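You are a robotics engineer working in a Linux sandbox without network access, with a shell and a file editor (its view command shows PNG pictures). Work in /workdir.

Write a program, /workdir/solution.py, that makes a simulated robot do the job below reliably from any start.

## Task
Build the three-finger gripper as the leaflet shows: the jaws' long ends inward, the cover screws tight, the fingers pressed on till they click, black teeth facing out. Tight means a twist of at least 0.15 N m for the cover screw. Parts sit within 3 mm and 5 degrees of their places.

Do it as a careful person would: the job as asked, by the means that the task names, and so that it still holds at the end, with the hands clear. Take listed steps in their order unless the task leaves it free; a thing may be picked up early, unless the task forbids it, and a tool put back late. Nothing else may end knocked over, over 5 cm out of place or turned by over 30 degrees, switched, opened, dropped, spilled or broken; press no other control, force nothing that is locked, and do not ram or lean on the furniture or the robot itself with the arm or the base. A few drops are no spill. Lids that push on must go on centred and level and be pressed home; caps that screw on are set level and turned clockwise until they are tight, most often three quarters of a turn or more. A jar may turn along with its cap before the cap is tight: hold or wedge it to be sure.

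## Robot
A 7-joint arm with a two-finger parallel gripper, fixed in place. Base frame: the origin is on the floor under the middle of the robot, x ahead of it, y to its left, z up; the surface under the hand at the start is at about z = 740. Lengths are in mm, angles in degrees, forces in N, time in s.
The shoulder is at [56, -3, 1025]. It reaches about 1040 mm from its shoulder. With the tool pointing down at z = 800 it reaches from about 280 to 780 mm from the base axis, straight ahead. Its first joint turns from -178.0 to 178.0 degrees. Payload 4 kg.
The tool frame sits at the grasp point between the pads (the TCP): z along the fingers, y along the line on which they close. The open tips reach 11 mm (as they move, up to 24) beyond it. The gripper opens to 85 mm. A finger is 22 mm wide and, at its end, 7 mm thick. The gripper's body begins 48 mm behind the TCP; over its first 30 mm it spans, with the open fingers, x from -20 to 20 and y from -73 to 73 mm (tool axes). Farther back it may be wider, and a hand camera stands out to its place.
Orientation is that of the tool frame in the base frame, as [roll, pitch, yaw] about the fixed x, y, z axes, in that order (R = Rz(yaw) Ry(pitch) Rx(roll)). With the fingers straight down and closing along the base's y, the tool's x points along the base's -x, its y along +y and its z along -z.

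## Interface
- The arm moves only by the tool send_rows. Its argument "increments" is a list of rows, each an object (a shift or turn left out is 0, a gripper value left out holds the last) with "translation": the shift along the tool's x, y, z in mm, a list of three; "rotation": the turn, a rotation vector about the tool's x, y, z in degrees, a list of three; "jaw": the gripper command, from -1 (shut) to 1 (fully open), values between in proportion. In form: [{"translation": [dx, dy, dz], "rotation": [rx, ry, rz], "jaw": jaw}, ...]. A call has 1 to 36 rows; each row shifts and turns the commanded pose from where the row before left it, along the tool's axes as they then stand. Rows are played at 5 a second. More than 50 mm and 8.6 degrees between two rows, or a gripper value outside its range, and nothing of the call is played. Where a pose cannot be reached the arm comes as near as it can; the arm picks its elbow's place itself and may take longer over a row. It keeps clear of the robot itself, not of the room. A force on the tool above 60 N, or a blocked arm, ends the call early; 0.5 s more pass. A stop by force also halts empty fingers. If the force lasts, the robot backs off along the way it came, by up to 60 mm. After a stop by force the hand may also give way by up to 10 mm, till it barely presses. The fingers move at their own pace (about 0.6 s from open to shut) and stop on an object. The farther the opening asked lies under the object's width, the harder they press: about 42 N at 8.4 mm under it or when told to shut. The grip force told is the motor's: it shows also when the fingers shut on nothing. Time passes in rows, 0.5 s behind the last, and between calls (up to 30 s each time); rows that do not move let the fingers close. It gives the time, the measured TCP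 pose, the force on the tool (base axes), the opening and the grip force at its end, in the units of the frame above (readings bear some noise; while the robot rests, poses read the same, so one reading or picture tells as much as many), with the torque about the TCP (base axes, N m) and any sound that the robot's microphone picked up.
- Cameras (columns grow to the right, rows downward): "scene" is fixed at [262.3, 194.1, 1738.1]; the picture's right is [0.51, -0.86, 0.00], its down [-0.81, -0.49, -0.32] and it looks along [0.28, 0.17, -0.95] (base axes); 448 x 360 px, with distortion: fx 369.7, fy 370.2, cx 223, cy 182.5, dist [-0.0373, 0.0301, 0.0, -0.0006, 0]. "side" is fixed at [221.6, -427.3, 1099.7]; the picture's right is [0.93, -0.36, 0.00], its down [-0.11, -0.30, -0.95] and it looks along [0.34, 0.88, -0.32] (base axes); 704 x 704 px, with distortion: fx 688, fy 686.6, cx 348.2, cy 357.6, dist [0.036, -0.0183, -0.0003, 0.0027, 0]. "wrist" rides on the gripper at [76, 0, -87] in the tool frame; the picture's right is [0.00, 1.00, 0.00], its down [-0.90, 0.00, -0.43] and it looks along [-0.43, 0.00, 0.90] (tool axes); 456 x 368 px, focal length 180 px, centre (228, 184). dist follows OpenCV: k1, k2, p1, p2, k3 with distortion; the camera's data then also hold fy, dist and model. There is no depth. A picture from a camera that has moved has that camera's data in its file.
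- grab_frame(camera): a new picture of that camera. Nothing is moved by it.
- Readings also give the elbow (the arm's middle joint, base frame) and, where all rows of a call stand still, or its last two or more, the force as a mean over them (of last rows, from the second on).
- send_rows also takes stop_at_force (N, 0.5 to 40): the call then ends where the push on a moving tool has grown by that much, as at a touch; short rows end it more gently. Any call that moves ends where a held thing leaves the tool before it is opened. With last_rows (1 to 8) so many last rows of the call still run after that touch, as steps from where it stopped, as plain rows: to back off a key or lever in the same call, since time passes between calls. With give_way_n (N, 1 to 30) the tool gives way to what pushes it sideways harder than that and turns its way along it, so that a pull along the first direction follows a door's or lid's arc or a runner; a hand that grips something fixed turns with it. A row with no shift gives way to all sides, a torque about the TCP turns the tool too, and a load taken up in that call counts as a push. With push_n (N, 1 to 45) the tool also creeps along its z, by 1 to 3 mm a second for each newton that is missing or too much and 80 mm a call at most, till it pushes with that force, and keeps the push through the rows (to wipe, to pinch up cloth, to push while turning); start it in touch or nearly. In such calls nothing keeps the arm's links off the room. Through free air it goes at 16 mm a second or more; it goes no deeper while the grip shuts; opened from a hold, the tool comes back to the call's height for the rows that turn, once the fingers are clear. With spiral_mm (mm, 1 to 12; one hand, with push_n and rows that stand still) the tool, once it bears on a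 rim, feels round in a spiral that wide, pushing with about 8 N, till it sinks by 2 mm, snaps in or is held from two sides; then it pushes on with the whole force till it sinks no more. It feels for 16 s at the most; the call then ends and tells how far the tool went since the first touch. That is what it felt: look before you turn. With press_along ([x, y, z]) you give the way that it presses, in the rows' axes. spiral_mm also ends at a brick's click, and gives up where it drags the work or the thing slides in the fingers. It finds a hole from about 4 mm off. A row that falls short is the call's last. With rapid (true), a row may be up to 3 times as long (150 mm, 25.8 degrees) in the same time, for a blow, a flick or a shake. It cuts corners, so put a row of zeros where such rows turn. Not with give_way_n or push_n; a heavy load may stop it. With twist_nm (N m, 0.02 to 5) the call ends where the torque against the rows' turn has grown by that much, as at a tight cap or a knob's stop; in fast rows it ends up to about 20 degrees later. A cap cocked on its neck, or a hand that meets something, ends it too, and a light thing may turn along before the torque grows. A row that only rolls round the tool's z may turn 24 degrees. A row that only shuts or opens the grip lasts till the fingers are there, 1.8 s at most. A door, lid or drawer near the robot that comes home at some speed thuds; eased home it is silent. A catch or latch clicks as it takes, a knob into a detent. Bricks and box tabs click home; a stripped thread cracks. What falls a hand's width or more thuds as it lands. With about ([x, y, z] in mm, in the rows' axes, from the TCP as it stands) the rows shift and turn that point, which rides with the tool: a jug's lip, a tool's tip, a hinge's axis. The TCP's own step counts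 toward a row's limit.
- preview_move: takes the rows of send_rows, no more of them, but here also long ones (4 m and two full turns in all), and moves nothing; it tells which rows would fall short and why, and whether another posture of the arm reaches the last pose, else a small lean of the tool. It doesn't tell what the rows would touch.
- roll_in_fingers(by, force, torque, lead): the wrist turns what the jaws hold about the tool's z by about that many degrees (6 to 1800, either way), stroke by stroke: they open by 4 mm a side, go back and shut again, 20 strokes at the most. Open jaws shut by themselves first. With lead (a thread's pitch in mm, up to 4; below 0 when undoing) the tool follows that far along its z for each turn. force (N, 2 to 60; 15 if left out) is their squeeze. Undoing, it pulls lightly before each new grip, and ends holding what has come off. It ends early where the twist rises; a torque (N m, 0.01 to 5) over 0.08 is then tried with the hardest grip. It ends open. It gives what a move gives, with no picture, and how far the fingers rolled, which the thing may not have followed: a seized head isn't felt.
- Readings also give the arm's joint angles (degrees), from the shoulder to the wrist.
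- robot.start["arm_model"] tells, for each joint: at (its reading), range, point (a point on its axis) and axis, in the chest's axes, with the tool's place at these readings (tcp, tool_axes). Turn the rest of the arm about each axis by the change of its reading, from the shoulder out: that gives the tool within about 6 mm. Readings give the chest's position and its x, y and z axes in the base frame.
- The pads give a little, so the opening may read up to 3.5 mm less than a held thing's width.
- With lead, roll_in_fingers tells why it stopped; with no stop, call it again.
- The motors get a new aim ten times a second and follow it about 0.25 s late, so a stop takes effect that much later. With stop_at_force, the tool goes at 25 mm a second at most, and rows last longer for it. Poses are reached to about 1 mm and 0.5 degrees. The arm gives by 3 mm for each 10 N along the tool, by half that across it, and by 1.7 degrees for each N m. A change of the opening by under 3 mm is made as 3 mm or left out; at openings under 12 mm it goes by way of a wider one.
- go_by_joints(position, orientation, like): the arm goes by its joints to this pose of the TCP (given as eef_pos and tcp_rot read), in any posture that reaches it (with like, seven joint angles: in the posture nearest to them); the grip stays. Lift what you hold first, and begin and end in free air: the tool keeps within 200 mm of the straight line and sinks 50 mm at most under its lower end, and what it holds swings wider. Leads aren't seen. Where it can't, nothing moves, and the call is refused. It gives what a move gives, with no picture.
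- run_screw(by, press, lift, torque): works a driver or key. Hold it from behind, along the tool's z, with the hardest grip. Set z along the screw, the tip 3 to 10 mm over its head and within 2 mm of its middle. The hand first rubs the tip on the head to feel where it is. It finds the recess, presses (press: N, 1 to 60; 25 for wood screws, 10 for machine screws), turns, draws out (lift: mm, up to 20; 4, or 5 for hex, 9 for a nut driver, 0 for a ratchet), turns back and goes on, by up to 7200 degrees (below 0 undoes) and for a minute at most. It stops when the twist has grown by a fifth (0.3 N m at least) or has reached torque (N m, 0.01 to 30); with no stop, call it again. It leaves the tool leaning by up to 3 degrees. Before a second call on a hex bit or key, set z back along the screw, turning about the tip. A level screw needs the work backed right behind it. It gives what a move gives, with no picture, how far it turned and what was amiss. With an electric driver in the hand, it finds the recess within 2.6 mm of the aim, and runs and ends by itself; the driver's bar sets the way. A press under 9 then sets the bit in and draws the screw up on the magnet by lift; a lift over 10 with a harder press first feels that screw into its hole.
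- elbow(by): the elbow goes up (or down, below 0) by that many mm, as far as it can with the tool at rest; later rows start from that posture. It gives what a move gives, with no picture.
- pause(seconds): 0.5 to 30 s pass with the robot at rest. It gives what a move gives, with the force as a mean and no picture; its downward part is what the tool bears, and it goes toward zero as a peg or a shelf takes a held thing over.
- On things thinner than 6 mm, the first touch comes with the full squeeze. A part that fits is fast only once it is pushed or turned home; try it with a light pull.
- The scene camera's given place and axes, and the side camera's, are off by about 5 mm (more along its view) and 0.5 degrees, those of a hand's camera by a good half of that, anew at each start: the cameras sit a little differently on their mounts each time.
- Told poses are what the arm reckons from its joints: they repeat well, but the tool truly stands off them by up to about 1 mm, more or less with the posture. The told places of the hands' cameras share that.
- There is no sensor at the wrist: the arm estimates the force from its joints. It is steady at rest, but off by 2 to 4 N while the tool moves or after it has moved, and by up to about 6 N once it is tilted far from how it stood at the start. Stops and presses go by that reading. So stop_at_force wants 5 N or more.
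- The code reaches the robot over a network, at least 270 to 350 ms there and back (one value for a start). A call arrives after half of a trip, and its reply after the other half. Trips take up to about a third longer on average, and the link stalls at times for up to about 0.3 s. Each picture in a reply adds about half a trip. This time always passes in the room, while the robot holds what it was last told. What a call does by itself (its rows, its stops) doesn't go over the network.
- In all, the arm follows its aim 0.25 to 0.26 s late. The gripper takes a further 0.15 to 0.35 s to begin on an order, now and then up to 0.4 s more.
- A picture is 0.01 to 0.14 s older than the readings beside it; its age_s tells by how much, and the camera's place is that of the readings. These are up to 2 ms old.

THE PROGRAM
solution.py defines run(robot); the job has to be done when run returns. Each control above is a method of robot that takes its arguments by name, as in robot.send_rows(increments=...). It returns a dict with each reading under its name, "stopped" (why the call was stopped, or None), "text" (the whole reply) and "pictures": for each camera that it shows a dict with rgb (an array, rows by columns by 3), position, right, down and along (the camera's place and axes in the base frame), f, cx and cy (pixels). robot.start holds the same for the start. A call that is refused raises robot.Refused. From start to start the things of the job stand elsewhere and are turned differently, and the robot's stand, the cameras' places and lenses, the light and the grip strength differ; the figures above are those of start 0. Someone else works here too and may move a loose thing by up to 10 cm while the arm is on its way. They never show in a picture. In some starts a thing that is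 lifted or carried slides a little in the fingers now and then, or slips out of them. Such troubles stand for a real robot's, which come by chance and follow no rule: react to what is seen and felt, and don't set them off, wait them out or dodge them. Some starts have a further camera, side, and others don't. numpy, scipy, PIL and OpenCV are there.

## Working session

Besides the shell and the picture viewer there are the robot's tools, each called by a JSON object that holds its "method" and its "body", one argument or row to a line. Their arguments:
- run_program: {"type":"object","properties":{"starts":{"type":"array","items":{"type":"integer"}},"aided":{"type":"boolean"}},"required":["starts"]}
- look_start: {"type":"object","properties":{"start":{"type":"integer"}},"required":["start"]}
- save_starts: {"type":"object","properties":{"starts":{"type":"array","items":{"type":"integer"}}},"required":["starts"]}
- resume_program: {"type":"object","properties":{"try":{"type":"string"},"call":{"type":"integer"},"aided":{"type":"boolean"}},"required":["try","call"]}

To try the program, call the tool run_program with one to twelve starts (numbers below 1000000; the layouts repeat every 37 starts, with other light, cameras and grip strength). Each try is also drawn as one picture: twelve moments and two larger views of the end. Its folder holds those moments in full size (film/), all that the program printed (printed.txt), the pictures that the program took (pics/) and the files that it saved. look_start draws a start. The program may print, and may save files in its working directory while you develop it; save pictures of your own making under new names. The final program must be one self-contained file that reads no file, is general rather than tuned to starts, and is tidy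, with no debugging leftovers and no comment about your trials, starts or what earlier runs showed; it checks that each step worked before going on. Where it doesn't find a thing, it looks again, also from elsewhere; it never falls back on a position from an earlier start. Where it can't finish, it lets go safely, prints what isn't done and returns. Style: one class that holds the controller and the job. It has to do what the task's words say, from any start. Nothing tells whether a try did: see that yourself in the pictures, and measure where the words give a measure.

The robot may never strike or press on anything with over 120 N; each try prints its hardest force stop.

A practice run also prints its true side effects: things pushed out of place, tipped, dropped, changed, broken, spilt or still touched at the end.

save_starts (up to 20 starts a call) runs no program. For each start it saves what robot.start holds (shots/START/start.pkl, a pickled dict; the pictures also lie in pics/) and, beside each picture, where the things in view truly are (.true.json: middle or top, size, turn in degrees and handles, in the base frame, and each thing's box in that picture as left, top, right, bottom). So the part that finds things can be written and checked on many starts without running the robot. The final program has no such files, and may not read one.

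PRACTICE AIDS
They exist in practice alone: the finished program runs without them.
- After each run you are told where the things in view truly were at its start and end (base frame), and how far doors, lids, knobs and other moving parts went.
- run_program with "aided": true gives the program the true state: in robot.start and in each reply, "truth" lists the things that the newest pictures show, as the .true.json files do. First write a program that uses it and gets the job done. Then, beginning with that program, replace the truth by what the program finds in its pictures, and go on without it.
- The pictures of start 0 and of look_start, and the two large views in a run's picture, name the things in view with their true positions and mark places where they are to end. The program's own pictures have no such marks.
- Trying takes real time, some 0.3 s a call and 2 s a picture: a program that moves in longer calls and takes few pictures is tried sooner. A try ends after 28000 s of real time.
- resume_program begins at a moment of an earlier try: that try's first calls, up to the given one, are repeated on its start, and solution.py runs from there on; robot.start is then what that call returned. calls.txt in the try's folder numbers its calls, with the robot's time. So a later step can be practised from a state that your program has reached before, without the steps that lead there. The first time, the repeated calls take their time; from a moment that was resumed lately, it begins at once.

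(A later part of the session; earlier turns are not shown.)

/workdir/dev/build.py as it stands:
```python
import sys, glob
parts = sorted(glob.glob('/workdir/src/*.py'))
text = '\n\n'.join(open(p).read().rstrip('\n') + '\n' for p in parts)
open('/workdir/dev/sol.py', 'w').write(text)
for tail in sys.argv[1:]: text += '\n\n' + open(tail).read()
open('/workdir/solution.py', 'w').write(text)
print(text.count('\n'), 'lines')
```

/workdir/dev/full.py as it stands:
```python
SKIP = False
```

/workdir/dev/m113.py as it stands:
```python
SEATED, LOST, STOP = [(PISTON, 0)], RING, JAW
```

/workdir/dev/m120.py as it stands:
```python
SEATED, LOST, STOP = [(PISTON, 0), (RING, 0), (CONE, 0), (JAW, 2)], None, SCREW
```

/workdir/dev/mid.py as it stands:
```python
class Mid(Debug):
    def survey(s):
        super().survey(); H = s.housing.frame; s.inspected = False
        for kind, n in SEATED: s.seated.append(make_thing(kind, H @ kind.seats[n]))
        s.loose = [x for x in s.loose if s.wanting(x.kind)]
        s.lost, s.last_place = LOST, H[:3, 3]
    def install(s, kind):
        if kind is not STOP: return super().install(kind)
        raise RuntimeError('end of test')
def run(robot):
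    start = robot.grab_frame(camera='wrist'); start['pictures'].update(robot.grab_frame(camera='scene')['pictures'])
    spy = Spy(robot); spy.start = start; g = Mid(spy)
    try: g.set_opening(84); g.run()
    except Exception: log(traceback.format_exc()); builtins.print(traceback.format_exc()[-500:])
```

```bash
cd /workdir; cat src/70_job.py
```

```text
# ---------------------------------------------------------------- the controller and the job

# Looks at a point: the camera's distance, the hand's twist and its lean.
WIDE_LOOKS = [(270, -135, 0), (270, -45, 0), (270, 45, 0), (270, 135, 0)]
CLOSE_LOOKS = [(200, 135, 0), (200, 45, 0), (190, 0, 25), (200, -45, 0), (200, -135, 0)]
SEAT_LOOKS = [(200, 60, 0), (200, -60, 0)]
PATIENCE = 7200  # seconds after which no further step is begun


class GripperBuilder:
    """Moves the arm, keeps track of the parts and builds the gripper. A step that goes wrong raises RuntimeError."""

    def __init__(self, robot):
        self.robot = robot
        self.setbacks = (RuntimeError, ValueError, cv2.error, robot.Refused)
        self.housing = self.rack = self.bench = None
        self.fixed = []         # the housing and the rack
        self.loose = []         # parts that lie on the bench
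        self.perched = []       # parts that rest on or against something else
        self.seated = []        # parts that are in their seats
        self.unsettled = []     # of these, those that are still to be pressed home
        self.tight = []         # and the screws that are tight
        self.inspected = True   # whether the seats were looked at since a part last went in or fell
        self.held = None        # the part in the fingers
        self.lost = None        # the kind of a part that has to be looked for
        self.last_place = None  # where a part was last handled
        self.moves = 0          # how often parts were set down since one was last seated
        self.clicks = 0         # how many clicks have been heard
        self.squeeze = WIDEST   # the opening that was last asked for
        self.mount = np.eye(4)  # how the camera sits against its told place
        self.note(robot.start)
        self.camera = inverse(self.tool) @ self.view_of(robot.start).told

    # ------------------------------------------------------------ moving

    def note(self, reply):
        """Takes in the readings of a reply, and gives why the call was stopped, if it was."""
        self.reply, self.opening = reply, reply['grip_width']
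        self.tool = pose(reply['eef_pos'], Rotation.from_euler('xyz', reply['tcp_rot'], degrees=True).as_matrix())
        self.clicks += any(sound in str(reply.get('heard')) for sound in ('snap', 'click'))
        if self.held and self.opening < self.squeeze + 2:
            self.held, self.lost, self.last_place, self.inspected = None, self.held.kind, self.tool[:3, 3], False
            raise RuntimeError('the part slipped out of the fingers')
        return reply.get('stopped')

    def send(self, rows, **options):
        for first in range(0, len(rows), 36):
            stopped = self.note(self.robot.send_rows(increments=rows[first:first + 36], **options))
            if stopped:
                return stopped
        return None

    def move(self, goal, stride, **options):
        return self.send(rows_through(self.tool, path(self.tool, goal, stride)) + [{}], **options)

    def set_opening(self, width):
        if abs(width - self.squeeze) > 0.5:
            self.squeeze = width
            self.send([{'jaw': float(np.clip(2 * width / WIDEST - 1, -1, 1))}, {}])

    def bodies(self):
        return [*self.fixed, *self.perched, *self.seated, *self.loose]

    def clear_heights(self, tools):
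        hand = fingers_shape(round(self.opening), round(self.opening))
        points = [hand.corners, hand.points[::8], WRIST.points[::4]]
        if self.held:
            points.append(apply(self.held.grip, np.vstack([self.held.shape.corners, self.held.shape.points[::8]])))
        return clear_heights(tools, np.vstack(points), self.bodies(), self.bench)

    def above(self, tool, least=45):
        return raised(tool, max(least, self.clear_heights([tool])[0] - tool[2, 3]))

    def swing_to(self, tool):
        """Goes by the joints, if the arm can, to a pose high over the bench with the elbow on top."""
        angles = Rotation.from_matrix(tool[:3, :3]).as_euler('xyz', degrees=True)
        try:
            self.note(self.robot.go_by_joints(position=tool[:3, 3].tolist(), orientation=angles.tolist(),
                                              like=joints_for(tool).tolist()))
        except self.robot.Refused:
            pass

    def unwind(self):
        """Brings an arm that has got into another posture back into the usual one."""
        azimuth, _, height, twist, _, _ = polar(self.tool)
        self.move(raised(self.tool, max(0, TABLE + 200 - height)), 20)
        self.move(from_polar(azimuth, *OVERVIEW[:2], twist), 25)
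        if self.tool[2, 3] > TABLE + 190:
            self.swing_to(from_polar(azimuth, *OVERVIEW))

    def travel(self, goal):
        """Goes over everything in the way to a pose in free air."""
        for attempt in range(3):
            if attempt == 2 or (self.reply['joint angles'][5] < 0 and not wrist_straight(self.tool)):
                self.unwind()
            poses = [self.tool, *route(self.tool, goal)]
            steps = np.arange(len(poses))
            heights = (self.clear_heights(poses) - 20 * np.maximum(np.abs(steps[:, None] - steps) - 1, 0)).max(1)
            poses = [raised(step, max(0, height - step[2, 3])) for step, height in zip(poses, heights)]
            poses = [*path(self.tool, poses[0], 15), *poses[1:]]
            poses += path(poses[-1], goal, 20)
            stopped = self.send(rows_through(self.tool, poses) + [{}])
            if stopped and 'force' in stopped:
                raise RuntimeError('the arm met something on its way')
            if abs(wrap(self.reply['joint angles'][2], 180)) > 25:
                self.note(self.robot.elbow(by=300))
            miss = inverse(self.tool) @ goal
            flipped = self.reply['joint angles'][5] < 0 and not wrist_straight(goal) and not attempt
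            if np.linalg.norm(miss[:3, 3]) < 6 and np.linalg.norm(turn_vector(miss)) < 3 and not flipped:
                return
        raise RuntimeError('the arm does not reach a pose')

    def lower(self, goal, force=8):
        """Goes straight down to a pose in ever shorter steps, each from the measured pose; false if it is stopped."""
        for height, stride in ((14, 8), (4, 4), (0, 1.5)):
            if self.tool[2, 3] > goal[2, 3] + height + 1 or not height:
                if self.move(raised(goal, height), stride, stop_at_force=force + stride):
                    return False
        return True

    def rise(self, least=25):
        self.move(self.above(self.tool, least), 15)

    def touch(self, tool, opening, force=6):
        """Lowers the finger tips onto something that they should meet at a pose; gives how much higher they meet it."""
        self.set_opening(opening)
        self.travel(self.above(tool, 20))
        self.lower(raised(tool, 3), 6)
        self.move(raised(tool, -3 - force / 3), 1, stop_at_force=force)
        return self.tool[2, 3] - tool[2, 3]

    def viewpoint(self, point, away, twist, lean=12):
        """A pose within reach from which the camera looks at a point from this far."""
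        options = []
        for share in (1, 0.6, 0.3, 0):
            for more in (0, 12, 24, -12):
                tool = tool_pose((0, 0, 0), heading(point) + share * twist, lean + more)
                tool = self.above(shifted(tool, point - apply(tool @ self.camera, (0, 0, away))), 0)
                options.append((strain(tool) + 2 * (1 - share) + abs(more) / 24, tool))
        return min(options, key=lambda option: option[0])[1]

    # ------------------------------------------------------------ seeing

    def view_of(self, reply):
        return make_view(reply['pictures']['wrist'], self.tool, self.opening, self.mount)

    def look(self):
        self.send([{}])
        return self.view_of(self.robot.grab_frame(camera='wrist'))

    def look_from(self, tool):
        self.travel(tool)
        return self.look()

    def wanting(self, kind):
        return kind.count - sum(thing.kind is kind for thing in self.seated)

    def at_hand(self, kind):
        return [thing for thing in [*self.loose, *self.perched] if thing.kind is kind]

    def observe(self, view, reach=340):
        """Brings the loose parts within some reach of the camera up to date, and gives those that it shows."""
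        def wanted(point, kind):
            notch = kind.shape.radius * (kind is COVER)
            return (np.linalg.norm(point - view.frame[:3, 3]) < reach
                    and on_map(self.bench, self.bench.border, point) > -notch)

        def match(thing):
            return match_silhouette(view, thing.shape, thing.frame, evidence(thing.kind, view, known), 2)[:2]

        def beats(thing, other):
            better = thing.score - other.score + 0.1 > (thing.away - other.away) / 1500
            return (better and (thing.kind is other.kind or thing.score > SURE)) or match(other)[0] < thing.match - 0.2

        def found_again(thing):
            return settle(thing.kind, view, thing.frame, evidence(thing.kind, view, known), known)

        def set_down_as(thing, other):
            unseen = other.kind is thing.kind and np.isinf(other.away)
            return unseen and gap_between(other, thing) < thing.shape.radius + 15

        known = [*self.fixed, *self.seated, *self.perched]
        kinds = [kind for kind in ORDER if self.wanting(kind) > sum(thing.kind is kind for thing in self.perched)]
        for thing in self.loose:
            alike, in_view = match(thing)
            if thing.kind not in kinds or (wanted(middle_of(thing), thing.kind) and in_view > 0.7 and alike < 0.25):
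                self.loose = without(self.loose, thing)
        shown = []
        for thing in find(kinds, view, known, wanted):
            rivals = [other for other in self.loose if overlap(other, thing) or set_down_as(thing, other)]
            former = [found_again(other) for other in rivals if other.kind is thing.kind]
            thing = max([thing, *former], key=lambda fit: fit.score * (fit.in_view > 0.7))
            if all(beats(thing, other) for other in rivals):
                self.loose = without(self.loose, *rivals) + [thing]
                shown += [thing] * bool(thing.score > SURE and self.stands_free(thing))
        add_to_map(self.bench, shown)
        for thing in self.perched:
            if np.linalg.norm(middle_of(thing) - view.frame[:3, 3]) < 260:
                fit = self.refit(thing, view, (1.5, 1.5, 0.1, 0.1))
                if fit.support > 0.4 and fit.length > 30:
                    thing.frame, thing.away = fit.frame, 0
                    shown.append(thing)
        return shown

    def stands_free(self, thing):
        return all(clearance(thing.shape, thing.frame, body) > 0.5 for body in without(self.bodies(), thing))

    def forget(self, *things):
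        self.loose, self.perched = without(self.loose, *things), without(self.perched, *things)

    def free_seats(self, kind):
        taken = [thing.frame for thing in self.seated if thing.kind is kind]
        return [seat for seat in (self.housing.frame @ seat for seat in kind.seats)
                if all(np.linalg.norm((frame - seat)[:2, 3]) > 15 for frame in taken)]

    def refit(self, thing, view, spread):
        """Fits a thing's shift and its turn about the upright to a picture, with all the others in the way."""
        def place(values, _):
            return moved(thing.frame, np.array([*values[:3], 0, 0, values[3]]))

        blockers = without(self.bodies(), thing)
        if self.held:
            blockers.append(Record(shape=self.held.shape, frame=self.tool @ self.held.grip))
        fit = fit_edges(thing.shape, [view], place, spread, (3.5, 2.5, 1.5, 1.5), blockers)
        fit.frame = place(fit.values, 0)
        return fit

    def find_housing(self):
        scene = self.robot.start['pictures']['scene']
        eye, along = np.array(scene['position']), np.array(scene['along'])
        ahead = heading(eye + along * (TABLE - eye[2]) / along[2])
        self.swing_to(from_polar(ahead, *OVERVIEW))
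        for offset in (0, 20, -20, -45, 45, 70, -70):
            view = self.look_from(from_polar(ahead + offset, *OVERVIEW))
            found = find([HOUSING], view, [], lambda point, _: np.hypot(*point[:2]) < 900)
            if found and found[0].score > 0.58:
                return found[0]
        raise RuntimeError('the housing is not to be seen')

    def survey(self):
        """Finds the housing, learns on it how the camera sits, and finds the rack, the parts and the bare bench."""
        housing = self.find_housing()
        self.fixed = [housing]
        top = apply(housing.frame, (0, 0, 60))
        views = [self.look_from(self.viewpoint(top, *way))
                 for way in ((190, -100, 0), (230, -35, 25), (185, 35, -10), (195, 100, 15))]
        self.mount, housing.frame, support = max((calibrate(HOUSING.shape, housing.frame @ spin(angle), views)
                                                  for angle in range(0, 360, 90)), key=lambda result: result[2])
        if support < 0.45:
            raise RuntimeError('the housing does not look as it should')
        for view in views:
            view.frame = view.told @ self.mount
        views += [self.look_from(from_polar(heading(top) + offset, *OVERVIEW)) for offset in (-50, -25, 0, 25, 50)]
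        self.housing, self.rack = housing, self.find_rack(views, housing)
        self.fixed = [housing, make_thing(FITTINGS, housing.frame), self.rack]
        self.perched = [make_thing(SCREW, self.rack.frame @ slot) for slot in RACK_SLOTS]
        self.bench = map_bench(views, self.fixed, housing)
        for view in views:
            self.observe(view, 650)

    @staticmethod
    def find_rack(views, housing):
        def near_housing(point, _):
            return np.linalg.norm(point - housing.frame[:3, 3]) < 450

        fits = []
        for view in views[4:]:
            for rack in find([RACK], view, [housing], near_housing):
                def place(values, _):
                    return moved(rack.frame, np.array([*values[:2], 0, 0, 0, values[2]]))

                fit = fit_edges(RACK.shape, views, place, (3, 3, 2), blockers=[housing])
                fits.append((fit.support, make_thing(RACK, place(fit.values, 0))))
        if not fits:
            raise RuntimeError('the rack with the screws is not to be seen')
        return max(fits, key=lambda fit: fit[0])[1]

    def examine(self, kind, point, known):
        """The likeliest pose of a part near a point, however it lies, from looks from all round."""
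        self.set_opening(WIDEST)
        views = [self.look_from(self.viewpoint(point, *way)) for way in CLOSE_LOOKS]
        clues = gather(kind, views, known, self.bench, point, 45 + kind.shape.radius)
        nears, jams = traces(clues)[:2], [self.housing.frame @ jam for jam in kind.jams]
        fits = [fit_stray(clues, near) for near in nears]
        fits += [fit_leaning(clues, jam) for jam in jams if np.linalg.norm(jam[:3, 3] - point) < 70]
< truncated lines 286-358 >
...n self.free_seats(kind) for frame in look_alikes(kind, seat)]
        spot = free_spot(middle_of(thing), bodies, self.bench)
        ready = thing.level and kind is next(filter(self.wanting, ORDER))
        stages = [('seated', seats * ready, 8.5, 0), ('standing', standing_goals(thing, spot), 32, 5 + self.moves),
                  ('lying', lying_goals(thing, spot), 32, 16 + 8 * self.moves)]
        plans = []
        for end, goals, easy_lean, detour in stages:
            if goals and all(plan.price > detour + 1 for plan in plans):
                plan = plan_move(thing, goals, easy_lean, bodies, self.bench, self.tool)
                if plan:
                    plan.end, plan.price = end, plan.price + detour
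                    plans.append(plan)
        return min(plans, key=lambda plan: plan.price, default=None)

    def approach(self, kind):
        """Hovers over the part that is best to take and checks it from there; gives the plan if all is well."""
        shown = []
        for tries in range(5):
            things = [thing for thing in self.at_hand(kind) if not thing.level] or self.at_hand(kind)
            if not things:
                return None
            plans = list(filter(None, map(self.plan_for, things)))
            if not plans and not things[0].level:
                neighbours = [other for other in self.loose if gap_between(other, things[0]) < other.shape.radius + 35]
                plans = list(filter(None, map(self.plan_for, neighbours)))
            if not plans:
                return self.free_up(things[0])
            plan = min(plans, key=lambda plan: plan.price + 40 * max(0, 0.7 - plan.thing.score))
            self.last_place, hover = middle_of(plan.thing), self.above(plan.pick)
            miss = inverse(self.tool) @ hover
            there = np.linalg.norm(miss[:3, 3]) < 25 and np.linalg.norm(turn_vector(miss)) < 25
            seen = any(plan.thing is thing for thing in shown) or not plan.thing.level
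            if seen and (tries > 1 or (there and plan.thing.away < 280)):
                self.travel(hover)
                return plan
            if tries == 4:
                return self.recheck(plan.thing)
            self.travel(self.viewpoint(self.last_place, 220, (70, -70, 0)[tries % 3]) if there and tries else hover)
            self.set_opening(plan.opening)
            count = len(self.at_hand(plan.thing.kind))
            shown = self.observe(self.look())
            plan.thing.score -= 0.04
            if len(self.at_hand(plan.thing.kind)) < min(count, self.wanting(plan.thing.kind)):
                return self.recheck(plan.thing)

    def free_up(self, thing):
        """Where no grip has room: a closer look at the part, and after that a light drag away from what hems it in."""
        if not thing.level:
            self.forget(thing)
            tool, way = plan_drag(thing, self.bodies(), self.bench)
            self.perched.append(thing)
            self.touch(tool, 0, 5)
            self.move(raised(self.tool, -1.2), 2)
            self.move(shifted(self.tool, way - 1.2 * Z_AXIS), 3, stop_at_force=14)
            self.rise()
        self.recheck(thing)

    def pick(self, plan):
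        """Closes the fingers on a part; false, after a new look at it, if it is not as it was thought to be."""
        thing, width = plan.thing, plan.hold.width
        self.set_opening(plan.opening)
        self.lower(plan.pick)
        miss = (inverse(self.tool) @ plan.pick)[:3, 3]
        if self.tool[2, 3] < plan.pick[2, 3] + 2:
            self.set_opening(max(width - 10, 0))
        if self.squeeze > width or not -4.5 < self.opening - width < 2:
            self.set_opening(plan.opening)
            self.rise()
            self.recheck(thing)
            return False
        self.forget(thing)
        grip = shifted(plan.grip, miss * (1, 0, 1))
        self.held = Record(kind=thing.kind, shape=thing.shape, grip=grip, hold=plan.hold, width=self.opening)
        fit = self.fit_grip(self.look(), np.eye(3), (1, 1, 0.02, 0.02, 0.02, 3 if plan.hold.axis is None else 0.3))
        self.held.grip = fit.grip if fit.support > 0.3 else grip
        return True

    def fit_grip(self, view, axes, spread, slide=0):
        """Fits the held part's shift and turn, along some axes, after it has slid down by some length."""
        frame = raised(self.tool @ self.held.grip, -slide)
        pivot = pose(apply(frame, self.held.hold.point), axes)

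        def place(values, _):
            return pivot @ pose(values[:3], values[3:]) @ inverse(pivot) @ frame

        fit = fit_edges(self.held.shape, [view], place, spread, (3.5, 2.5, 1.5, 1.5))
        fit.grip = inverse(self.tool) @ place(fit.values, 0)
        return fit

    def check_grip(self):
        """Looks whether the held part has slid in the fingers, and gives the view."""
        view, axes = self.look(), self.tool[:3, :3]
        kept = self.fit_grip(view, axes, (0.2, 0.2, 0.02, 0.02, 0.02, 0.2))
        slid = max((self.fit_grip(view, axes, (0.6, 0.3, 1, 0.1, 2, 0.3), slide) for slide in (0, 3, 6, 9, 12)),
                   key=lambda fit: fit.support)
        fit = slid if slid.support > kept.support + 0.08 else kept
        if fit.support < 0.2 or abs(self.opening - self.held.width) > 2.5:
            raise RuntimeError(f'the {self.held.kind.name} has shifted in the fingers')
        self.held.grip = fit.grip
        return view

    def let_go(self, opening):
        """Eases the push off, opens the fingers and rises; gives the part as it was left."""
        thing = make_thing(self.held.kind, self.tool @ self.held.grip)
        self.held, self.last_place = None, middle_of(thing)
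        if self.reply['ft_force'][2] > 8:
            self.move(raised(self.tool, 0.3 * (self.reply['ft_force'][2] - 5)), 3)
        self.set_opening(opening)
        self.move(raised(self.tool, 25), 6)
        return thing

    def set_down(self, plan):
        self.travel(self.above(plan.goal @ inverse(self.held.grip)))
        self.check_grip()
        self.lower(raised(plan.goal, -1.5) @ inverse(self.held.grip), 5)
        thing = self.let_go(plan.release)
        thing.frame = stood_up(thing.kind, plan.goal) if plan.end == 'standing' else plan.goal
        self.loose.append(thing)
        self.moves += 1
        self.rise()

    # ------------------------------------------------------------ building

    def sink(self, target, entry, slack):
        """Lets the held part down into its place, feeling for the way where it catches; true once it is there."""
        self.lower(raised(target, entry + 2))
        if not self.move(raised(target, max(entry - 7, 0)), 1.5, stop_at_force=7):
            self.move(raised(target, -2 * (not self.held.kind.drop)), 2.5, stop_at_force=7)
        if self.tool[2, 3] > target[2, 3] + slack:
            self.move(raised(target, -2), 1.5, stop_at_force=9)
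        if self.tool[2, 3] > target[2, 3] + slack:
            self.send([{}] * 8, push_n=10, spiral_mm=4, press_along=(self.tool[:3, :3].T @ UPRIGHT).tolist())
        return self.tool[2, 3] < target[2, 3] + slack + 0.5

    def press_to_click(self, clicks):
        """Pushes down ever harder until more than so many clicks have been heard."""
        for force in (16, 24, 34):
            if self.clicks == clicks:
                self.move(raised(self.tool, -4 - force / 2.5), 1.2, stop_at_force=force)
        return self.clicks > clicks

    def insert(self, plan):
        kind = self.held.kind
        local = inverse(self.housing.frame) @ plan.goal
        self.travel(self.above(plan.goal @ inverse(self.held.grip), kind.entry - kind.drop + 12))
        view = self.check_grip()
        goal = self.refit(self.housing, view, (0.7, 0.7, 0.1, 0.2)).frame @ local
        clicks, self.inspected = self.clicks, False
        if not self.sink(goal @ inverse(self.held.grip), kind.entry - kind.drop, kind.slack):
            raise RuntimeError(f'the {kind.name} does not go home')
        loose = kind is FINGER and not self.press_to_click(clicks)
        self.seated.append(make_thing(kind, raised(self.housing.frame @ local, -kind.drop)))
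        self.unsettled += self.seated[-1:] * bool(loose or kind.drop)
        self.moves = 0
        self.let_go(plan.release)
        self.rise()

    def press_home(self, thing):
        """Presses on a part that was let go short of its seat; true once it clicks or is felt to be down."""
        opening, spot = (0, (-10, 0)) if thing.kind is FINGER else (21, (0, 0))
        tool, clicks = upright_over(thing, opening, 0, spot), self.clicks
        for force in (6, 14, 14):
            height = self.touch(tool, opening, force)
            clicked = thing.kind is FINGER and self.press_to_click(clicks)
            self.rise()
            if clicked or abs(height) < (1 if thing.kind is FINGER else 2):
                return True
        return False

    def misfits(self):
        """Looks from two sides at the parts of the kind that was put on last, and gives those that sit wrongly."""
        self.set_opening(WIDEST)
        top = apply(self.housing.frame, (0, 0, HOUSING_TOP))
        views = [self.look_from(self.viewpoint(top, *way)) for way in SEAT_LOOKS]
        return [thing for thing in without(self.seated, *self.tight)
                if thing.kind is self.seated[-1].kind and not sits_right(thing, views, without(self.bodies(), thing))]

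    def check_seats(self):
        """Feels, or else looks, whether the last parts are home; one that is in doubt is examined anew."""
        if self.unsettled:
            doubtful = self.unsettled[-1:] * (not self.press_home(self.unsettled[-1]))
            self.unsettled.pop()
        else:
            doubtful, self.inspected = self.misfits(), True
        for thing in doubtful:
            print(f'Setback: a {thing.kind.name} may not sit right.')
            self.seated = without(self.seated, thing)
            self.recheck(thing)

    def checked(self):
        return self.inspected and not self.unsettled

    def advance(self):
        """Takes the next step: a search, a check of the last step, a move to a better place, or the move to a seat."""
        kind = next(filter(self.wanting, ORDER), None)
        if self.lost:
            self.search(self.lost)
        elif not self.checked() and all(thing.level for thing in self.at_hand(kind)):
            self.check_seats()
        elif not self.at_hand(kind):
            self.search(kind)
        else:
            plan = self.approach(kind)
            if plan and self.pick(plan):
                (self.insert if plan.end == 'seated' else self.set_down)(plan)

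    def install(self, kind):
        """Gets the parts of a kind into their seats, and any earlier part that is found to be out of its own."""
        for _ in range(18 + 12 * kind.count):
            if self.checked() and not any(map(self.wanting, ORDER[:ORDER.index(kind) + 1])):
                return
            if self.reply['t'] > PATIENCE:
                break
            self.persist(self.advance)
        raise RuntimeError(f'a {kind.name} does not get to its place')

    def stroke(self):
        """Turns a screw clockwise in the hardest grip; true if it stood fast, so that it prised the pads apart."""
        self.set_opening(0)
        widths, stopped = [self.opening], None
        while len(widths) < 6 and not stopped:
            stopped = self.send([{'rotation': [0, 0, 24]}] * 2)
            widths.append(self.opening)
        self.set_opening(21)
        if stopped or min(widths) < 9 or self.send([{'rotation': [0, 0, -24]}] * 10):
            raise RuntimeError('the fingers lost the head of a screw')
        return (widths - np.minimum.accumulate(widths)).max() > 0.6

    def tighten(self, screw):
        """Turns a screw in until the hardest grip has twice slipped round its head, and feels that it is down."""
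        home = make_thing(SCREW, shifted(screw.frame, (0, 0, TABLE + SCREW_HOME - screw.frame[2, 3])))
        tool = upright_over(home, 13, 6.2, twists=(120,))
        self.set_opening(21)
        self.travel(self.above(tool, 32))
        tool = shifted(tool, self.refit(screw, self.look(), (1, 1, 3, 0.1)).values[:3] * (1, 1, 0))
        if not self.lower(tool) and self.tool[2, 3] > tool[2, 3] + 1.5:
            raise RuntimeError('the fingers met something beside a screw')
        slips = 0
        for _ in range(14):
            slips += slips < 2 and self.stroke()
        self.rise()
        height = self.touch(upright_over(home, 0, 0), 0)
        self.rise()
        screw.frame = raised(home.frame, np.clip(height, 0, SCREW_TRAVEL))
        if slips < 2 or height > 1.5:
            raise RuntimeError('a screw does not come down tight')
        self.tight.append(screw)

    def recover(self):
        """Puts a held part down on a bare spot, and lifts the open hand clear."""
        if self.held:
            self.rise(60)
            thing = make_thing(self.held.kind, self.tool @ self.held.grip)
            spot = free_spot(middle_of(thing), self.bodies(), self.bench)
            turned = spin(heading(spot) - heading(middle_of(thing))) @ thing.frame
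            lowest = apply(turned, thing.shape.corners)[:, 2].min()
            goal = shifted(turned, spot - (*apply(turned, thing.shape.centre)[:2], lowest))
            self.travel(self.above(goal @ inverse(self.held.grip), 100))
            self.lower(raised(goal, -2) @ inverse(self.held.grip), 5)
            self.loose.append(self.let_go(min(self.opening + 14, WIDEST)))
        self.rise()

    def persist(self, step, *arguments):
        """Takes a step, and takes it again after a setback."""
        for attempt in range(8):
            try:
                if attempt:
                    self.recover()
                return step(*arguments)
            except self.setbacks as setback:
                reason = setback
                print(f'Setback: {reason}.')
        raise RuntimeError(reason)

    def build(self):
        self.persist(self.survey)
        for kind in ORDER:
            self.install(kind)
            if kind is SCREW:
                for screw in [thing for thing in self.seated if thing.kind is SCREW]:
                    self.persist(self.tighten, screw)

    def withdraw(self):
        self.recover()
        self.rise(80)

    def run(self):
        for step in (self.build, lambda: self.persist(self.withdraw)):
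            try:
                step()
            except RuntimeError as reason:
                print(f'Gave up: {reason}.')
        missing = [f'{self.wanting(kind)} {kind.name} not fitted' for kind in ORDER if self.wanting(kind)]
        missing += ['the last part not checked'] * (not self.checked())
        missing += [f'{SCREW.count - len(self.tight)} screw not tight'] * (len(self.tight) < SCREW.count)
        print('Not done: ' + ', '.join(missing) + '.' if missing else 'The gripper is built.')


def run(robot):
    GripperBuilder(robot).run()
```

```bash
cd /workdir; echo NEW; cat /tmp/o7new.txt; echo OLD; cat /tmp/o7old.txt; cat dev/o7.py
```

```text
NEW
100 1113103 min 0.80 46s
101 1113103 min 0.68 51s
102 1113103 min 0.70 40s
103 1113103 min 0.77 50s
104 1113103 min 0.73 50s
OLD
100 1113103 min 0.80 21s
101 1113103 min 0.59 23s
102 1113103 min 0.70 20s
103 1113103 min 0.77 23s
104 1113103 min 0.73 25s
105 1113103 min 0.74 21s
106 0114103 min 0.65 24s
107 1123103 min 0.59 27s
108 1113103 min 0.59 18s
109 1123103 min 0.57 18s
110 1123103 min 0.50 22s
"""survey on the saved plain runs: counts of what was found"""
import sys,importlib.util,time
if sys.argv[1]!='new':
    spec=importlib.util.spec_from_file_location('sol',sys.argv[1]); m=importlib.util.module_from_spec(spec); spec.loader.exec_module(m); sys.modules['sol']=m
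from off import *
for run,starts in ((31,range(100,112)),(42,range(112,124))):
    for s in starts:
        g=Off(load(run,s)); t=time.process_time(); g.survey()
        print(s,''.join(str(sum(x.kind is k for x in g.loose)) for k in ORDER),'min %.2f'%min(x.score for x in g.loose),'%.0fs'%(time.process_time()-t),flush=True)
```

```bash
cd /workdir/dev; python3 - <<'E'
s=open('mid.py').read()
s=s.replace("start = robot.grab_frame(camera='wrist'); start['pictures'].update(robot.grab_frame(camera='scene')['pictures'])",
"start = robot.send_rows(increments=[{}]); start['pictures'] = {**robot.grab_frame(camera='wrist')['pictures'], **robot.grab_frame(camera='scene')['pictures']}")
open('mid.py','w').write(s)
E
python3 build.py full.py debug.py mid.py m113.py; sed -n 280,362p ../src/70_job.py; sed -n 70,82p ../runs/042_start113/calls.txt | cut -c1-200
```

```text
1877 lines
        self.set_opening(WIDEST)
        views = [self.look_from(self.viewpoint(point, *way)) for way in CLOSE_LOOKS]
        clues = gather(kind, views, known, self.bench, point, 45 + kind.shape.radius)
        nears, jams = traces(clues)[:2], [self.housing.frame @ jam for jam in kind.jams]
        fits = [fit_stray(clues, near) for near in nears]
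        fits += [fit_leaning(clues, jam) for jam in jams if np.linalg.norm(jam[:3, 3] - point) < 70]
        if nears and all(fit.score < PLAIN for fit in fits):
            # A part that is sunk into something leaves a trace of its top alone.
            fits.append(fit_stray(clues, nears[0] - 0.45 * kind.shape.radius * Z_AXIS))
        return max([make_thing(kind, pose(point), 0), *fits], key=lambda thing: thing.score)

    def accept(self, thing):
        """Keeps track of a part that was examined; it may have fallen into a seat."""
        kind = thing.kind
        self.forget(*(other for other in self.at_hand(kind) if overlap(other, thing)))
        for seat in self.free_seats(kind):
            miss = inverse(seat) @ thing.frame
            if (np.hypot(*miss[:2, 3]) < 2.5 and abs(miss[2, 3]) < kind.slack + 1 and miss[2, 2] > 0.99
                    and abs(wrap(heading(miss[:3, 0]), kind.period or 1)) < 8):
                self.seated.append(make_thing(kind, seat))
                self.unsettled += self.seated[-1:] * bool(kind is FINGER or kind.drop)
                return
        self.perched.append(thing)

    def recheck(self, thing):
        """Drops what is believed of a part, and looks at its place anew."""
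        self.forget(thing, *(other for other in self.at_hand(thing.kind) if gap_between(other, thing) < 16),
                    *(other for other in self.loose if overlap(other, thing)))
        self.lost, self.last_place = thing.kind, middle_of(thing)
        thing = self.examine(thing.kind, self.last_place, self.bodies())
        if thing.score > DIM:
            self.lost = None
            self.accept(thing)

    def search(self, kind):
        """Looks for one more part round its last place, all over the bench, and on the housing and the rack."""
        def is_new(thing):
            return thing.kind is kind and all(gap_between(thing, other) > 15 for other in before)

        def known():
            return without(self.bodies(), *filter(is_new, self.loose))

        def shows_it(view):
            shown = self.observe(view, 650)
            return any(map(is_new, shown)) or sum(thing.kind is kind for thing in shown) >= self.wanting(kind)

        def finds_it(point):
            examined.append(self.examine(kind, point, known()))
            return examined[-1].score > PLAIN

        def look_round(near):
            views = []
            for way in WIDE_LOOKS:
                views.append(self.look_from(self.viewpoint(near, *way)))
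                if shows_it(views[-1]):
                    return True
            return any(map(finds_it, traces(gather(kind, views, known(), self.bench, near, 150))[:3]))

        self.set_opening(WIDEST)
        self.lost, before, examined = None, self.at_hand(kind), []
        housing, rack = (apply(body.frame, (0, 0, 30)) for body in (self.housing, self.rack))
        last = housing if self.last_place is None else np.array([*self.last_place[:2], housing[2]])
        last = housing if np.linalg.norm(last - housing) < 120 else last
        sweep = (from_polar(heading(housing) + offset, *OVERVIEW) for offset in range(-60, 61, 20))
        found = (look_round(last) or any(shows_it(self.look_from(tool)) for tool in sweep)
                 or any(look_round(place) for place in (housing, rack) if place is not last)
                 or finds_it(housing + 50 * Z_AXIS))
        best = max(examined, key=lambda thing: thing.score, default=None)
        if best and best.score > (PLAIN if found else DIM):
            self.accept(best)
        elif not found:
            raise RuntimeError(f'a {kind.name} is nowhere to be seen')

    # ------------------------------------------------------------ taking and putting down

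    def plan_for(self, thing):
        """Straight to a seat if that can be done; else upright onto a bare spot; else there as it lies."""
        kind, bodies = thing.kind, without(self.bodies(), thing)
        seats = [(0, raised(frame, kind.drop)) for seat in self.free_seats(kind) for frame in look_alikes(kind, seat)]
        spot = free_spot(middle_of(thing), bodies, self.bench)
        ready = thing.level and kind is next(filter(self.wanting, ORDER))
        stages = [('seated', seats * ready, 8.5, 0), ('standing', standing_goals(thing, spot), 32, 5 + self.moves),
                  ('lying', lying_goals(thing, spot), 32, 16 + 8 * self.moves)]
70 155.7 s send_rows
71 157.2 s send_rows
72 158.8 s send_rows
73 162.8 s send_rows
74 163.8 s send_rows
75 164.1 s grab_frame
76 167.7 s send_rows
77 168.7 s send_rows
78 169.0 s grab_frame
79 174.3 s send_rows
80 175.3 s send_rows
81 175.6 s grab_frame
82 179.6 s send_rows
```

{"method": "resume_program", "body": {
  "try": "042_start113",
  "call": 75,
  "aided": true
}}

```text
start 113: the program ran to its end; ended at 656 s after 219 calls; force stops 0; side effects: none; picture: runs/044_start113/film.png
truly, at the start (base frame, mm): gripper piston middle [478.0, 552.0, 772.0], turned -40.0 degrees; bronze gland ring middle [609.0, 461.0, 744.0], turned -78.0 degrees; wedge cone middle [448.0, 331.0, 747.0], turned -160.0 degrees; gripper cover middle [648.0, 282.0, 750.0], turned -107.0 degrees; base jaw middle [581.0, -244.0, 757.0], turned -62.0 degrees; base jaw middle [412.0, -182.0, 757.0], turned -23.0 degrees; base jaw middle [423.0, -37.0, 757.0], turned -63.0 degrees; gripper finger middle [645.0, -34.0, 750.0], turned -173.0 degrees; cover screw middle [700.0, -58.0, 773.0], turned -90.0 degrees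; gripper finger middle [555.0, -111.0, 750.0], turned 160.0 degrees; cover screw middle [700.0, -94.0, 773.0], turned -90.0 degrees; gripper finger middle [502.0, -33.0, 750.0], turned -59.0 degrees; cover screw middle [700.0, -130.0, 773.0], turned -90.0 degrees; yellow t-handle hex key middle [700.0, -192.0, 800.0], turned -180.0 degrees
truly, at the end (base frame, mm): gripper piston middle [575.0, 100.0, 804.0], turned -69.0 degrees; bronze gland ring middle [575.0, 100.0, 794.0], turned 17.0 degrees; wedge cone middle [574.0, 100.0, 804.0], turned -143.0 degrees; gripper cover middle [648.0, 282.0, 750.0], turned -107.0 degrees; base jaw middle [581.0, -244.0, 757.0], turned -62.0 degrees; base jaw middle [412.0, -182.0, 757.0], turned -23.0 degrees; base jaw middle [423.0, -37.0, 757.0], turned -63.0 degrees; gripper finger middle [645.0, -34.0, 750.0], turned -173.0 degrees; cover screw middle [700.0, -58.0, 773.0], turned -90.0 degrees; gripper finger middle [555.0, -111.0, 750.0], turned 160.0 degrees; cover screw middle [700.0, -94.0, 773.0], turned -90.0 degrees; gripper finger middle [502.0, -33.0, 750.0], turned -59.0 degrees; cover screw middle [700.0, -130.0, 773.0], turned -90.0 degrees; yellow t-handle hex key middle [700.0, -192.0, 800.0], turned -180.0 degrees; gripper leaflet middle [919.0, 184.0, 873.0], turned -90.0 degrees
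Gave up: end of test.
Not done: 3 jaw not fitted, 1 cover not fitted, 3 screw not fitted, 3 finger not fitted, 3 screw not tight.
```

```bash
cd /workdir/dev; grep -v '^   #' ../runs/044_start113/log.txt | grep -v '  look' | cut -c1-260 | head -90; python3 build.py full.py debug.py mid.py m120.py; sed -n 125,150p ../runs/042_start120/calls.txt; cat ../runs/042_start120/printed.txt | head -20
```

```text
  refit screw [0. 0. 0. 0.] sup 0.00 len 0
  observe 2 1.0s ['fing 0.86', 'cove 0.83'] loose 2
  observe 3 3.3s ['cove 0.86', 'fing 0.85', 'fing 0.85', 'fing 0.84', 'jaw 0.79'] loose 6
  observe 4 2.5s ['fing 0.85'] loose 6
  observe 5 0.9s ['cone 0.77'] loose 7
  observe 6 3.6s ['fing 0.86', 'jaw 0.85', 'jaw 0.80'] loose 8
  observe 7 4.6s ['jaw 0.90', 'jaw 0.86', 'fing 0.85', 'jaw 0.84', 'fing 0.83', 'fing 0.83'] loose 8
  observe 8 4.8s ['jaw 0.87', 'fing 0.86', 'fing 0.85', 'fing 0.84', 'cove 0.83', 'cone 0.74'] loose 8
  observe 9 3.5s ['cove 0.85', 'cone 0.70'] loose 8
  observe 10 1.4s ['cone 0.73'] loose 8
SURVEY housing [574.8 100.2 740. ] -0.05221415632087805 mount [ 0.8  3.8 -0.6] [-0.3 -0.1 -0.1] rack [ 124.8 -193.8    0.1]
    jaw@[ 579.5 -243.7  757. ] y-63 tilt0 0.90 444
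    jaw@[ 410.2 -182.1  757. ] y-21 tilt0 0.84 466
    jaw@[421.1 -37.4 757. ] y-62 tilt0 0.87 514
    finger@[644.1 -34.6 750.5] y-173 tilt93 0.86 472
    finger@[ 553.9 -112.   750.5] y160 tilt93 0.85 530
    finger@[500.4 -33.1 750.5] y-60 tilt93 0.84 430
    cover@[646.4 281.2 750. ] y103 tilt0 0.85 498
    cone@[447.5 330.5 747. ] y0 tilt0 0.73 549
SEARCH gland ring
  observe 11 1.7s ['fing 0.83', 'fing 0.80', 'jaw 0.79'] loose 8
  observe 12 3.1s ['fing 0.90', 'cove 0.85', 'fing 0.84', 'fing 0.83'] loose 8
  observe 13 2.5s ['fing 0.83', 'cone 0.76'] loose 8
  observe 14 1.4s ['fing 0.81'] loose 8
EXAMINE gland ring [583.8  91.2 830. ]
  stray [577.7  94.1 842. ] gland ring@[576.9  94.2 828.9] y-93 tilt76 0.34
  stray [577.7  94.1 829.8] gland ring@[573.6  93.2 820.1] y-98 tilt86 0.45
EXAMINED gland ring@[573.6  93.2 820.1] y-98 tilt86 0.45 true [574.0, 93.0, 819.0] y-170.0 tilt85 err[-0.4  0.2  1.1]
  observe 20 1.9s [] loose 8
  observe 21 2.8s ['jaw 0.87', 'jaw 0.86', 'fing 0.85'] loose 8
  observe 22 3.7s ['jaw 0.87', 'jaw 0.84', 'fing 0.84', 'fing 0.83', 'jaw 0.82'] loose 8
  observe 23 4.0s ['jaw 0.86', 'fing 0.86', 'fing 0.85', 'cove 0.84', 'cone 0.74'] loose 8
  observe 24 3.6s ['cove 0.84', 'cone 0.75'] loose 8
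  observe 25 2.1s ['cone 0.72'] loose 8
  observe 26 0.6s [] loose 8
  refit screw [ 0.2  0.2 -0.   0. ] sup 0.58 len 74
  observe 27 2.4s ['jaw 0.86', 'fing 0.83', 'fing 0.80', 'scre 1.00'] loose 8
  observe 28 2.5s ['fing 0.85', 'jaw 0.85'] loose 8
  observe 29 0.9s ['fing 0.88', 'fing 0.85'] loose 8
  refit screw [ 0.6  0.6 -0.   0. ] sup 0.55 len 73
  observe 30 2.2s ['fing 0.88', 'fing 0.79', 'scre 1.00'] loose 8
EXAMINE gland ring [574.8 100.2 820. ]
  stray [577.7  94.1 842. ] gland ring@[573.5  89.6 832.5] y-101 tilt62 0.35
  stray [577.7  94.1 829.8] gland ring@[573.4  93.3 819.1] y-98 tilt85 0.47
EXAMINED gland ring@[573.4  93.3 819.1] y-98 tilt85 0.47 true [574.0, 93.0, 819.0] y-170.0 tilt85 err[-0.6  0.3  0.1]
  refit screw [0. 0. 0. 0.] sup 0.00 len 0
  refit screw [0. 0. 0. 0.] sup 0.00 len 0
  refit screw [0. 0. 0. 0.] sup 0.00 len 0
  refit gland ring [-0.6  0.2  0.  -0. ] sup 0.52 len 182
  observe 36 0.1s ['glan 0.47'] loose 8
PICK gland ring@[572.8  93.5 819.1] y-98 tilt85 score 0.43 standing price 12.9 w55/67/67 pick [   8.1  576.8  833.5 -106.1  -65.5    0. ] place [ 51.1 539.2 764.2  -6.1  10.    0. ] true [574.0, 93.0, 819.0] y-170.0 tilt85 err[-1.2  0.5  0.1]
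  grip pick sup 0.38 shift [-0.1 -0.3  1.2] turn [-0.3  0.  -0.2] gland ring@[573.8  93.8 819.1] y80 tilt86 true [574.0, 93.0, 819.0] y-170.0 tilt85 err[-0.2  0.8  0.1]
SET DOWN
  grip check sup 0.72 0.78 0.71 0.39 0.36 0.33 shift [-0.3  0.1 -0. ] turn [-0. -0. -0.] gland ring@[344.7 426.4 792.9] y-135 tilt10 true [345.0, 426.0, 793.0] y30.0 tilt9 err[-0.3  0.4 -0.1]
SEAT piston True 0.75 0.16 len 399 [-0.2  0.6  0.6 -0.6  0.1  0. ]
  observe 41 0.4s ['glan 0.84', 'cone 0.74'] loose 9
PICK gland ring@[346.1 427.6 744. ] y0 tilt0 score 0.84 seated price 1.1 w55/67/67 pick [ 51.  550.2 762.1 -21.   -0.    0. ] place [  9.9 583.5 834.    5.1  -0.1   0. ] true [346.0, 427.0, 744.0] y29.0 tilt0 err[0.1 0.6 0. ]
  grip pick sup 0.56 shift [-0.4 -0.3 -0.1] turn [0. 0. 0.] gland ring@[346.  428.5 744.5] y-150 tilt0 true [346.0, 428.0, 744.0] y29.0 tilt0 err[0.  0.5 0.5]
INSERT gland ring [574.8 100.2 812. ] tool [575.3 100.1 834. ]
  grip check sup 0.58 0.68 0.67 0.33 0.30 0.29 shift [-0.   0.3 -0.2] turn [ 0.   1.4 -0. ] gland ring@[574.5  99.2 855.4] y-165 tilt1 true [574.0, 99.0, 854.0] y15.0 tilt0 err[0.5 0.2 1.4]
  refit housing [ 0.1 -0.  -0.  -0. ] sup 0.77 len 1064
FEEL -0.2
SEAT gland ring True 0.88 0.89 len 284 [ 0.2 -0.1 -0.2  0.  -0.   0. ]
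  observe 46 1.0s ['cone 0.80'] loose 8
PICK cone@[448.4 331.2 747. ] y-0 tilt0 score 0.80 seated price 0.9 w38/50/50 pick [ 36.4 557.5 765.5 -36.5  -0.    0. ] place [  9.9 583.5 837.5   5.1  -0.1   0. ] true [448.0, 331.0, 747.0] y-160.0 tilt0 err[0.4 0.2 0. ]
  grip pick sup 0.64 shift [ 0.7 -0.1  0.3] turn [-0. -0. -0.] cone@[448.7 331.3 747.2] y180 tilt0 true [448.0, 331.0, 747.0] y-160.0 tilt0 err[0.7 0.3 0.2]
INSERT cone [574.8 100.2 812. ] tool [574.2 100.  837.8]
  grip check sup 0.65 0.67 0.65 0.32 0.33 0.33 shift [ 0.1 -0.   0. ] turn [ 0. -0. -0.] cone@[574.3  99.9 858.1] y-165 tilt0 true [574.0, 100.0, 857.0] y-145.0 tilt0 err[ 0.3 -0.1  1.1]
  refit housing [ 0.1 -0.1 -0.  -0. ] sup 0.81 len 1069
FEEL -0.4
SEAT cone True 0.68 0.42 len 577 [-0.3  0.1 -0.3 -0.2  0.8  0. ]
PRINT Gave up: end of test.
RECOVER
PRINT Not done: 3 jaw not fitted, 1 cover not fitted, 3 screw not fitted, 3 finger not fitted, 3 screw not tight.
1877 lines
125 259.6 s send_rows
126 261.2 s send_rows
127 262.9 s send_rows
128 265.1 s send_rows
129 266.5 s send_rows
130 268.3 s send_rows
131 286.0 s send_rows
132 288.2 s send_rows
133 290.3 s send_rows
134 291.8 s send_rows
135 294.7 s send_rows
136 295.8 s send_rows
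137 296.1 s grab_frame
138 299.1 s send_rows
139 302.0 s send_rows
140 303.0 s send_rows
141 303.4 s grab_frame
142 306.1 s send_rows
143 307.1 s send_rows
144 307.5 s grab_frame
145 310.8 s send_rows
146 311.9 s send_rows
147 312.2 s grab_frame
148 315.5 s send_rows
149 316.6 s send_rows
150 316.9 s grab_frame
Setback: the cover does not go home.
Setback: the cover does not go home.
Setback: the cover does not go home.
Setback: the cover does not go home.
Setback: the cover does not go home.
Setback: the cover does not go home.
Setback: the cover does not go home.
Setback: the cover does not go home.
Gave up: the cover does not go home.
Not done: 1 cover not fitted, 3 screw not fitted, 3 finger not fitted, 3 screw not tight.
```

{"method": "resume_program", "body": {
  "try": "042_start120",
  "call": 137,
  "aided": true
}}

```text
start 120: the program ran to its end; ended at 707 s after 198 calls; force stops 0; side effects: none; picture: runs/045_start120/film.png
truly, at the start (base frame, mm): gripper piston middle [438.0, 156.0, 772.0], turned -56.0 degrees; bronze gland ring middle [433.0, 263.0, 744.0], turned -30.0 degrees; wedge cone middle [430.0, 430.0, 747.0], turned 42.0 degrees; gripper cover middle [617.0, 508.0, 750.0], turned -130.0 degrees; base jaw middle [578.0, 84.0, 757.0], turned -142.0 degrees; base jaw middle [474.0, -23.0, 757.0], turned -77.0 degrees; base jaw middle [648.0, 54.0, 757.0], turned 60.0 degrees; gripper finger middle [698.0, 252.0, 750.0], turned -79.0 degrees; cover screw middle [700.0, 42.0, 773.0], turned -90.0 degrees; gripper finger middle [600.0, -60.0, 750.0], turned -11.0 degrees; cover screw middle [700.0, 6.0, 773.0], turned -90.0 degrees; gripper finger middle [628.0, -169.0, 750.0], turned -62.0 degrees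; cover screw middle [700.0, -30.0, 773.0], turned -90.0 degrees; yellow t-handle hex key middle [700.0, -92.0, 800.0], turned -180.0 degrees
truly, at the end (base frame, mm): gripper piston middle [575.0, 201.0, 804.0], turned -54.0 degrees; bronze gland ring middle [575.0, 201.0, 794.0], turned -45.0 degrees; wedge cone middle [575.0, 201.0, 804.0], turned 7.0 degrees; gripper cover middle [574.0, 200.0, 822.0], turned -90.0 degrees; base jaw middle [557.0, 169.0, 815.0], turned -120.0 degrees; base jaw middle [557.0, 231.0, 815.0], turned 120.0 degrees; base jaw middle [611.0, 200.0, 815.0], turned 0.0 degrees; gripper finger middle [698.0, 252.0, 750.0], turned -79.0 degrees; cover screw middle [700.0, 42.0, 773.0], turned -90.0 degrees; gripper finger middle [600.0, -60.0, 750.0], turned -11.0 degrees; cover screw middle [700.0, 6.0, 773.0], turned -90.0 degrees; gripper finger middle [628.0, -169.0, 750.0], turned -62.0 degrees; cover screw middle [700.0, -30.0, 773.0], turned -90.0 degrees; yellow t-handle hex key middle [700.0, -92.0, 800.0], turned -180.0 degrees; gripper leaflet middle [901.0, 152.0, 873.0], turned -94.0 degrees
Setback: a jaw may not sit right.
Gave up: end of test.
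Not done: 3 screw not fitted, 3 finger not fitted, 3 screw not tight.
```

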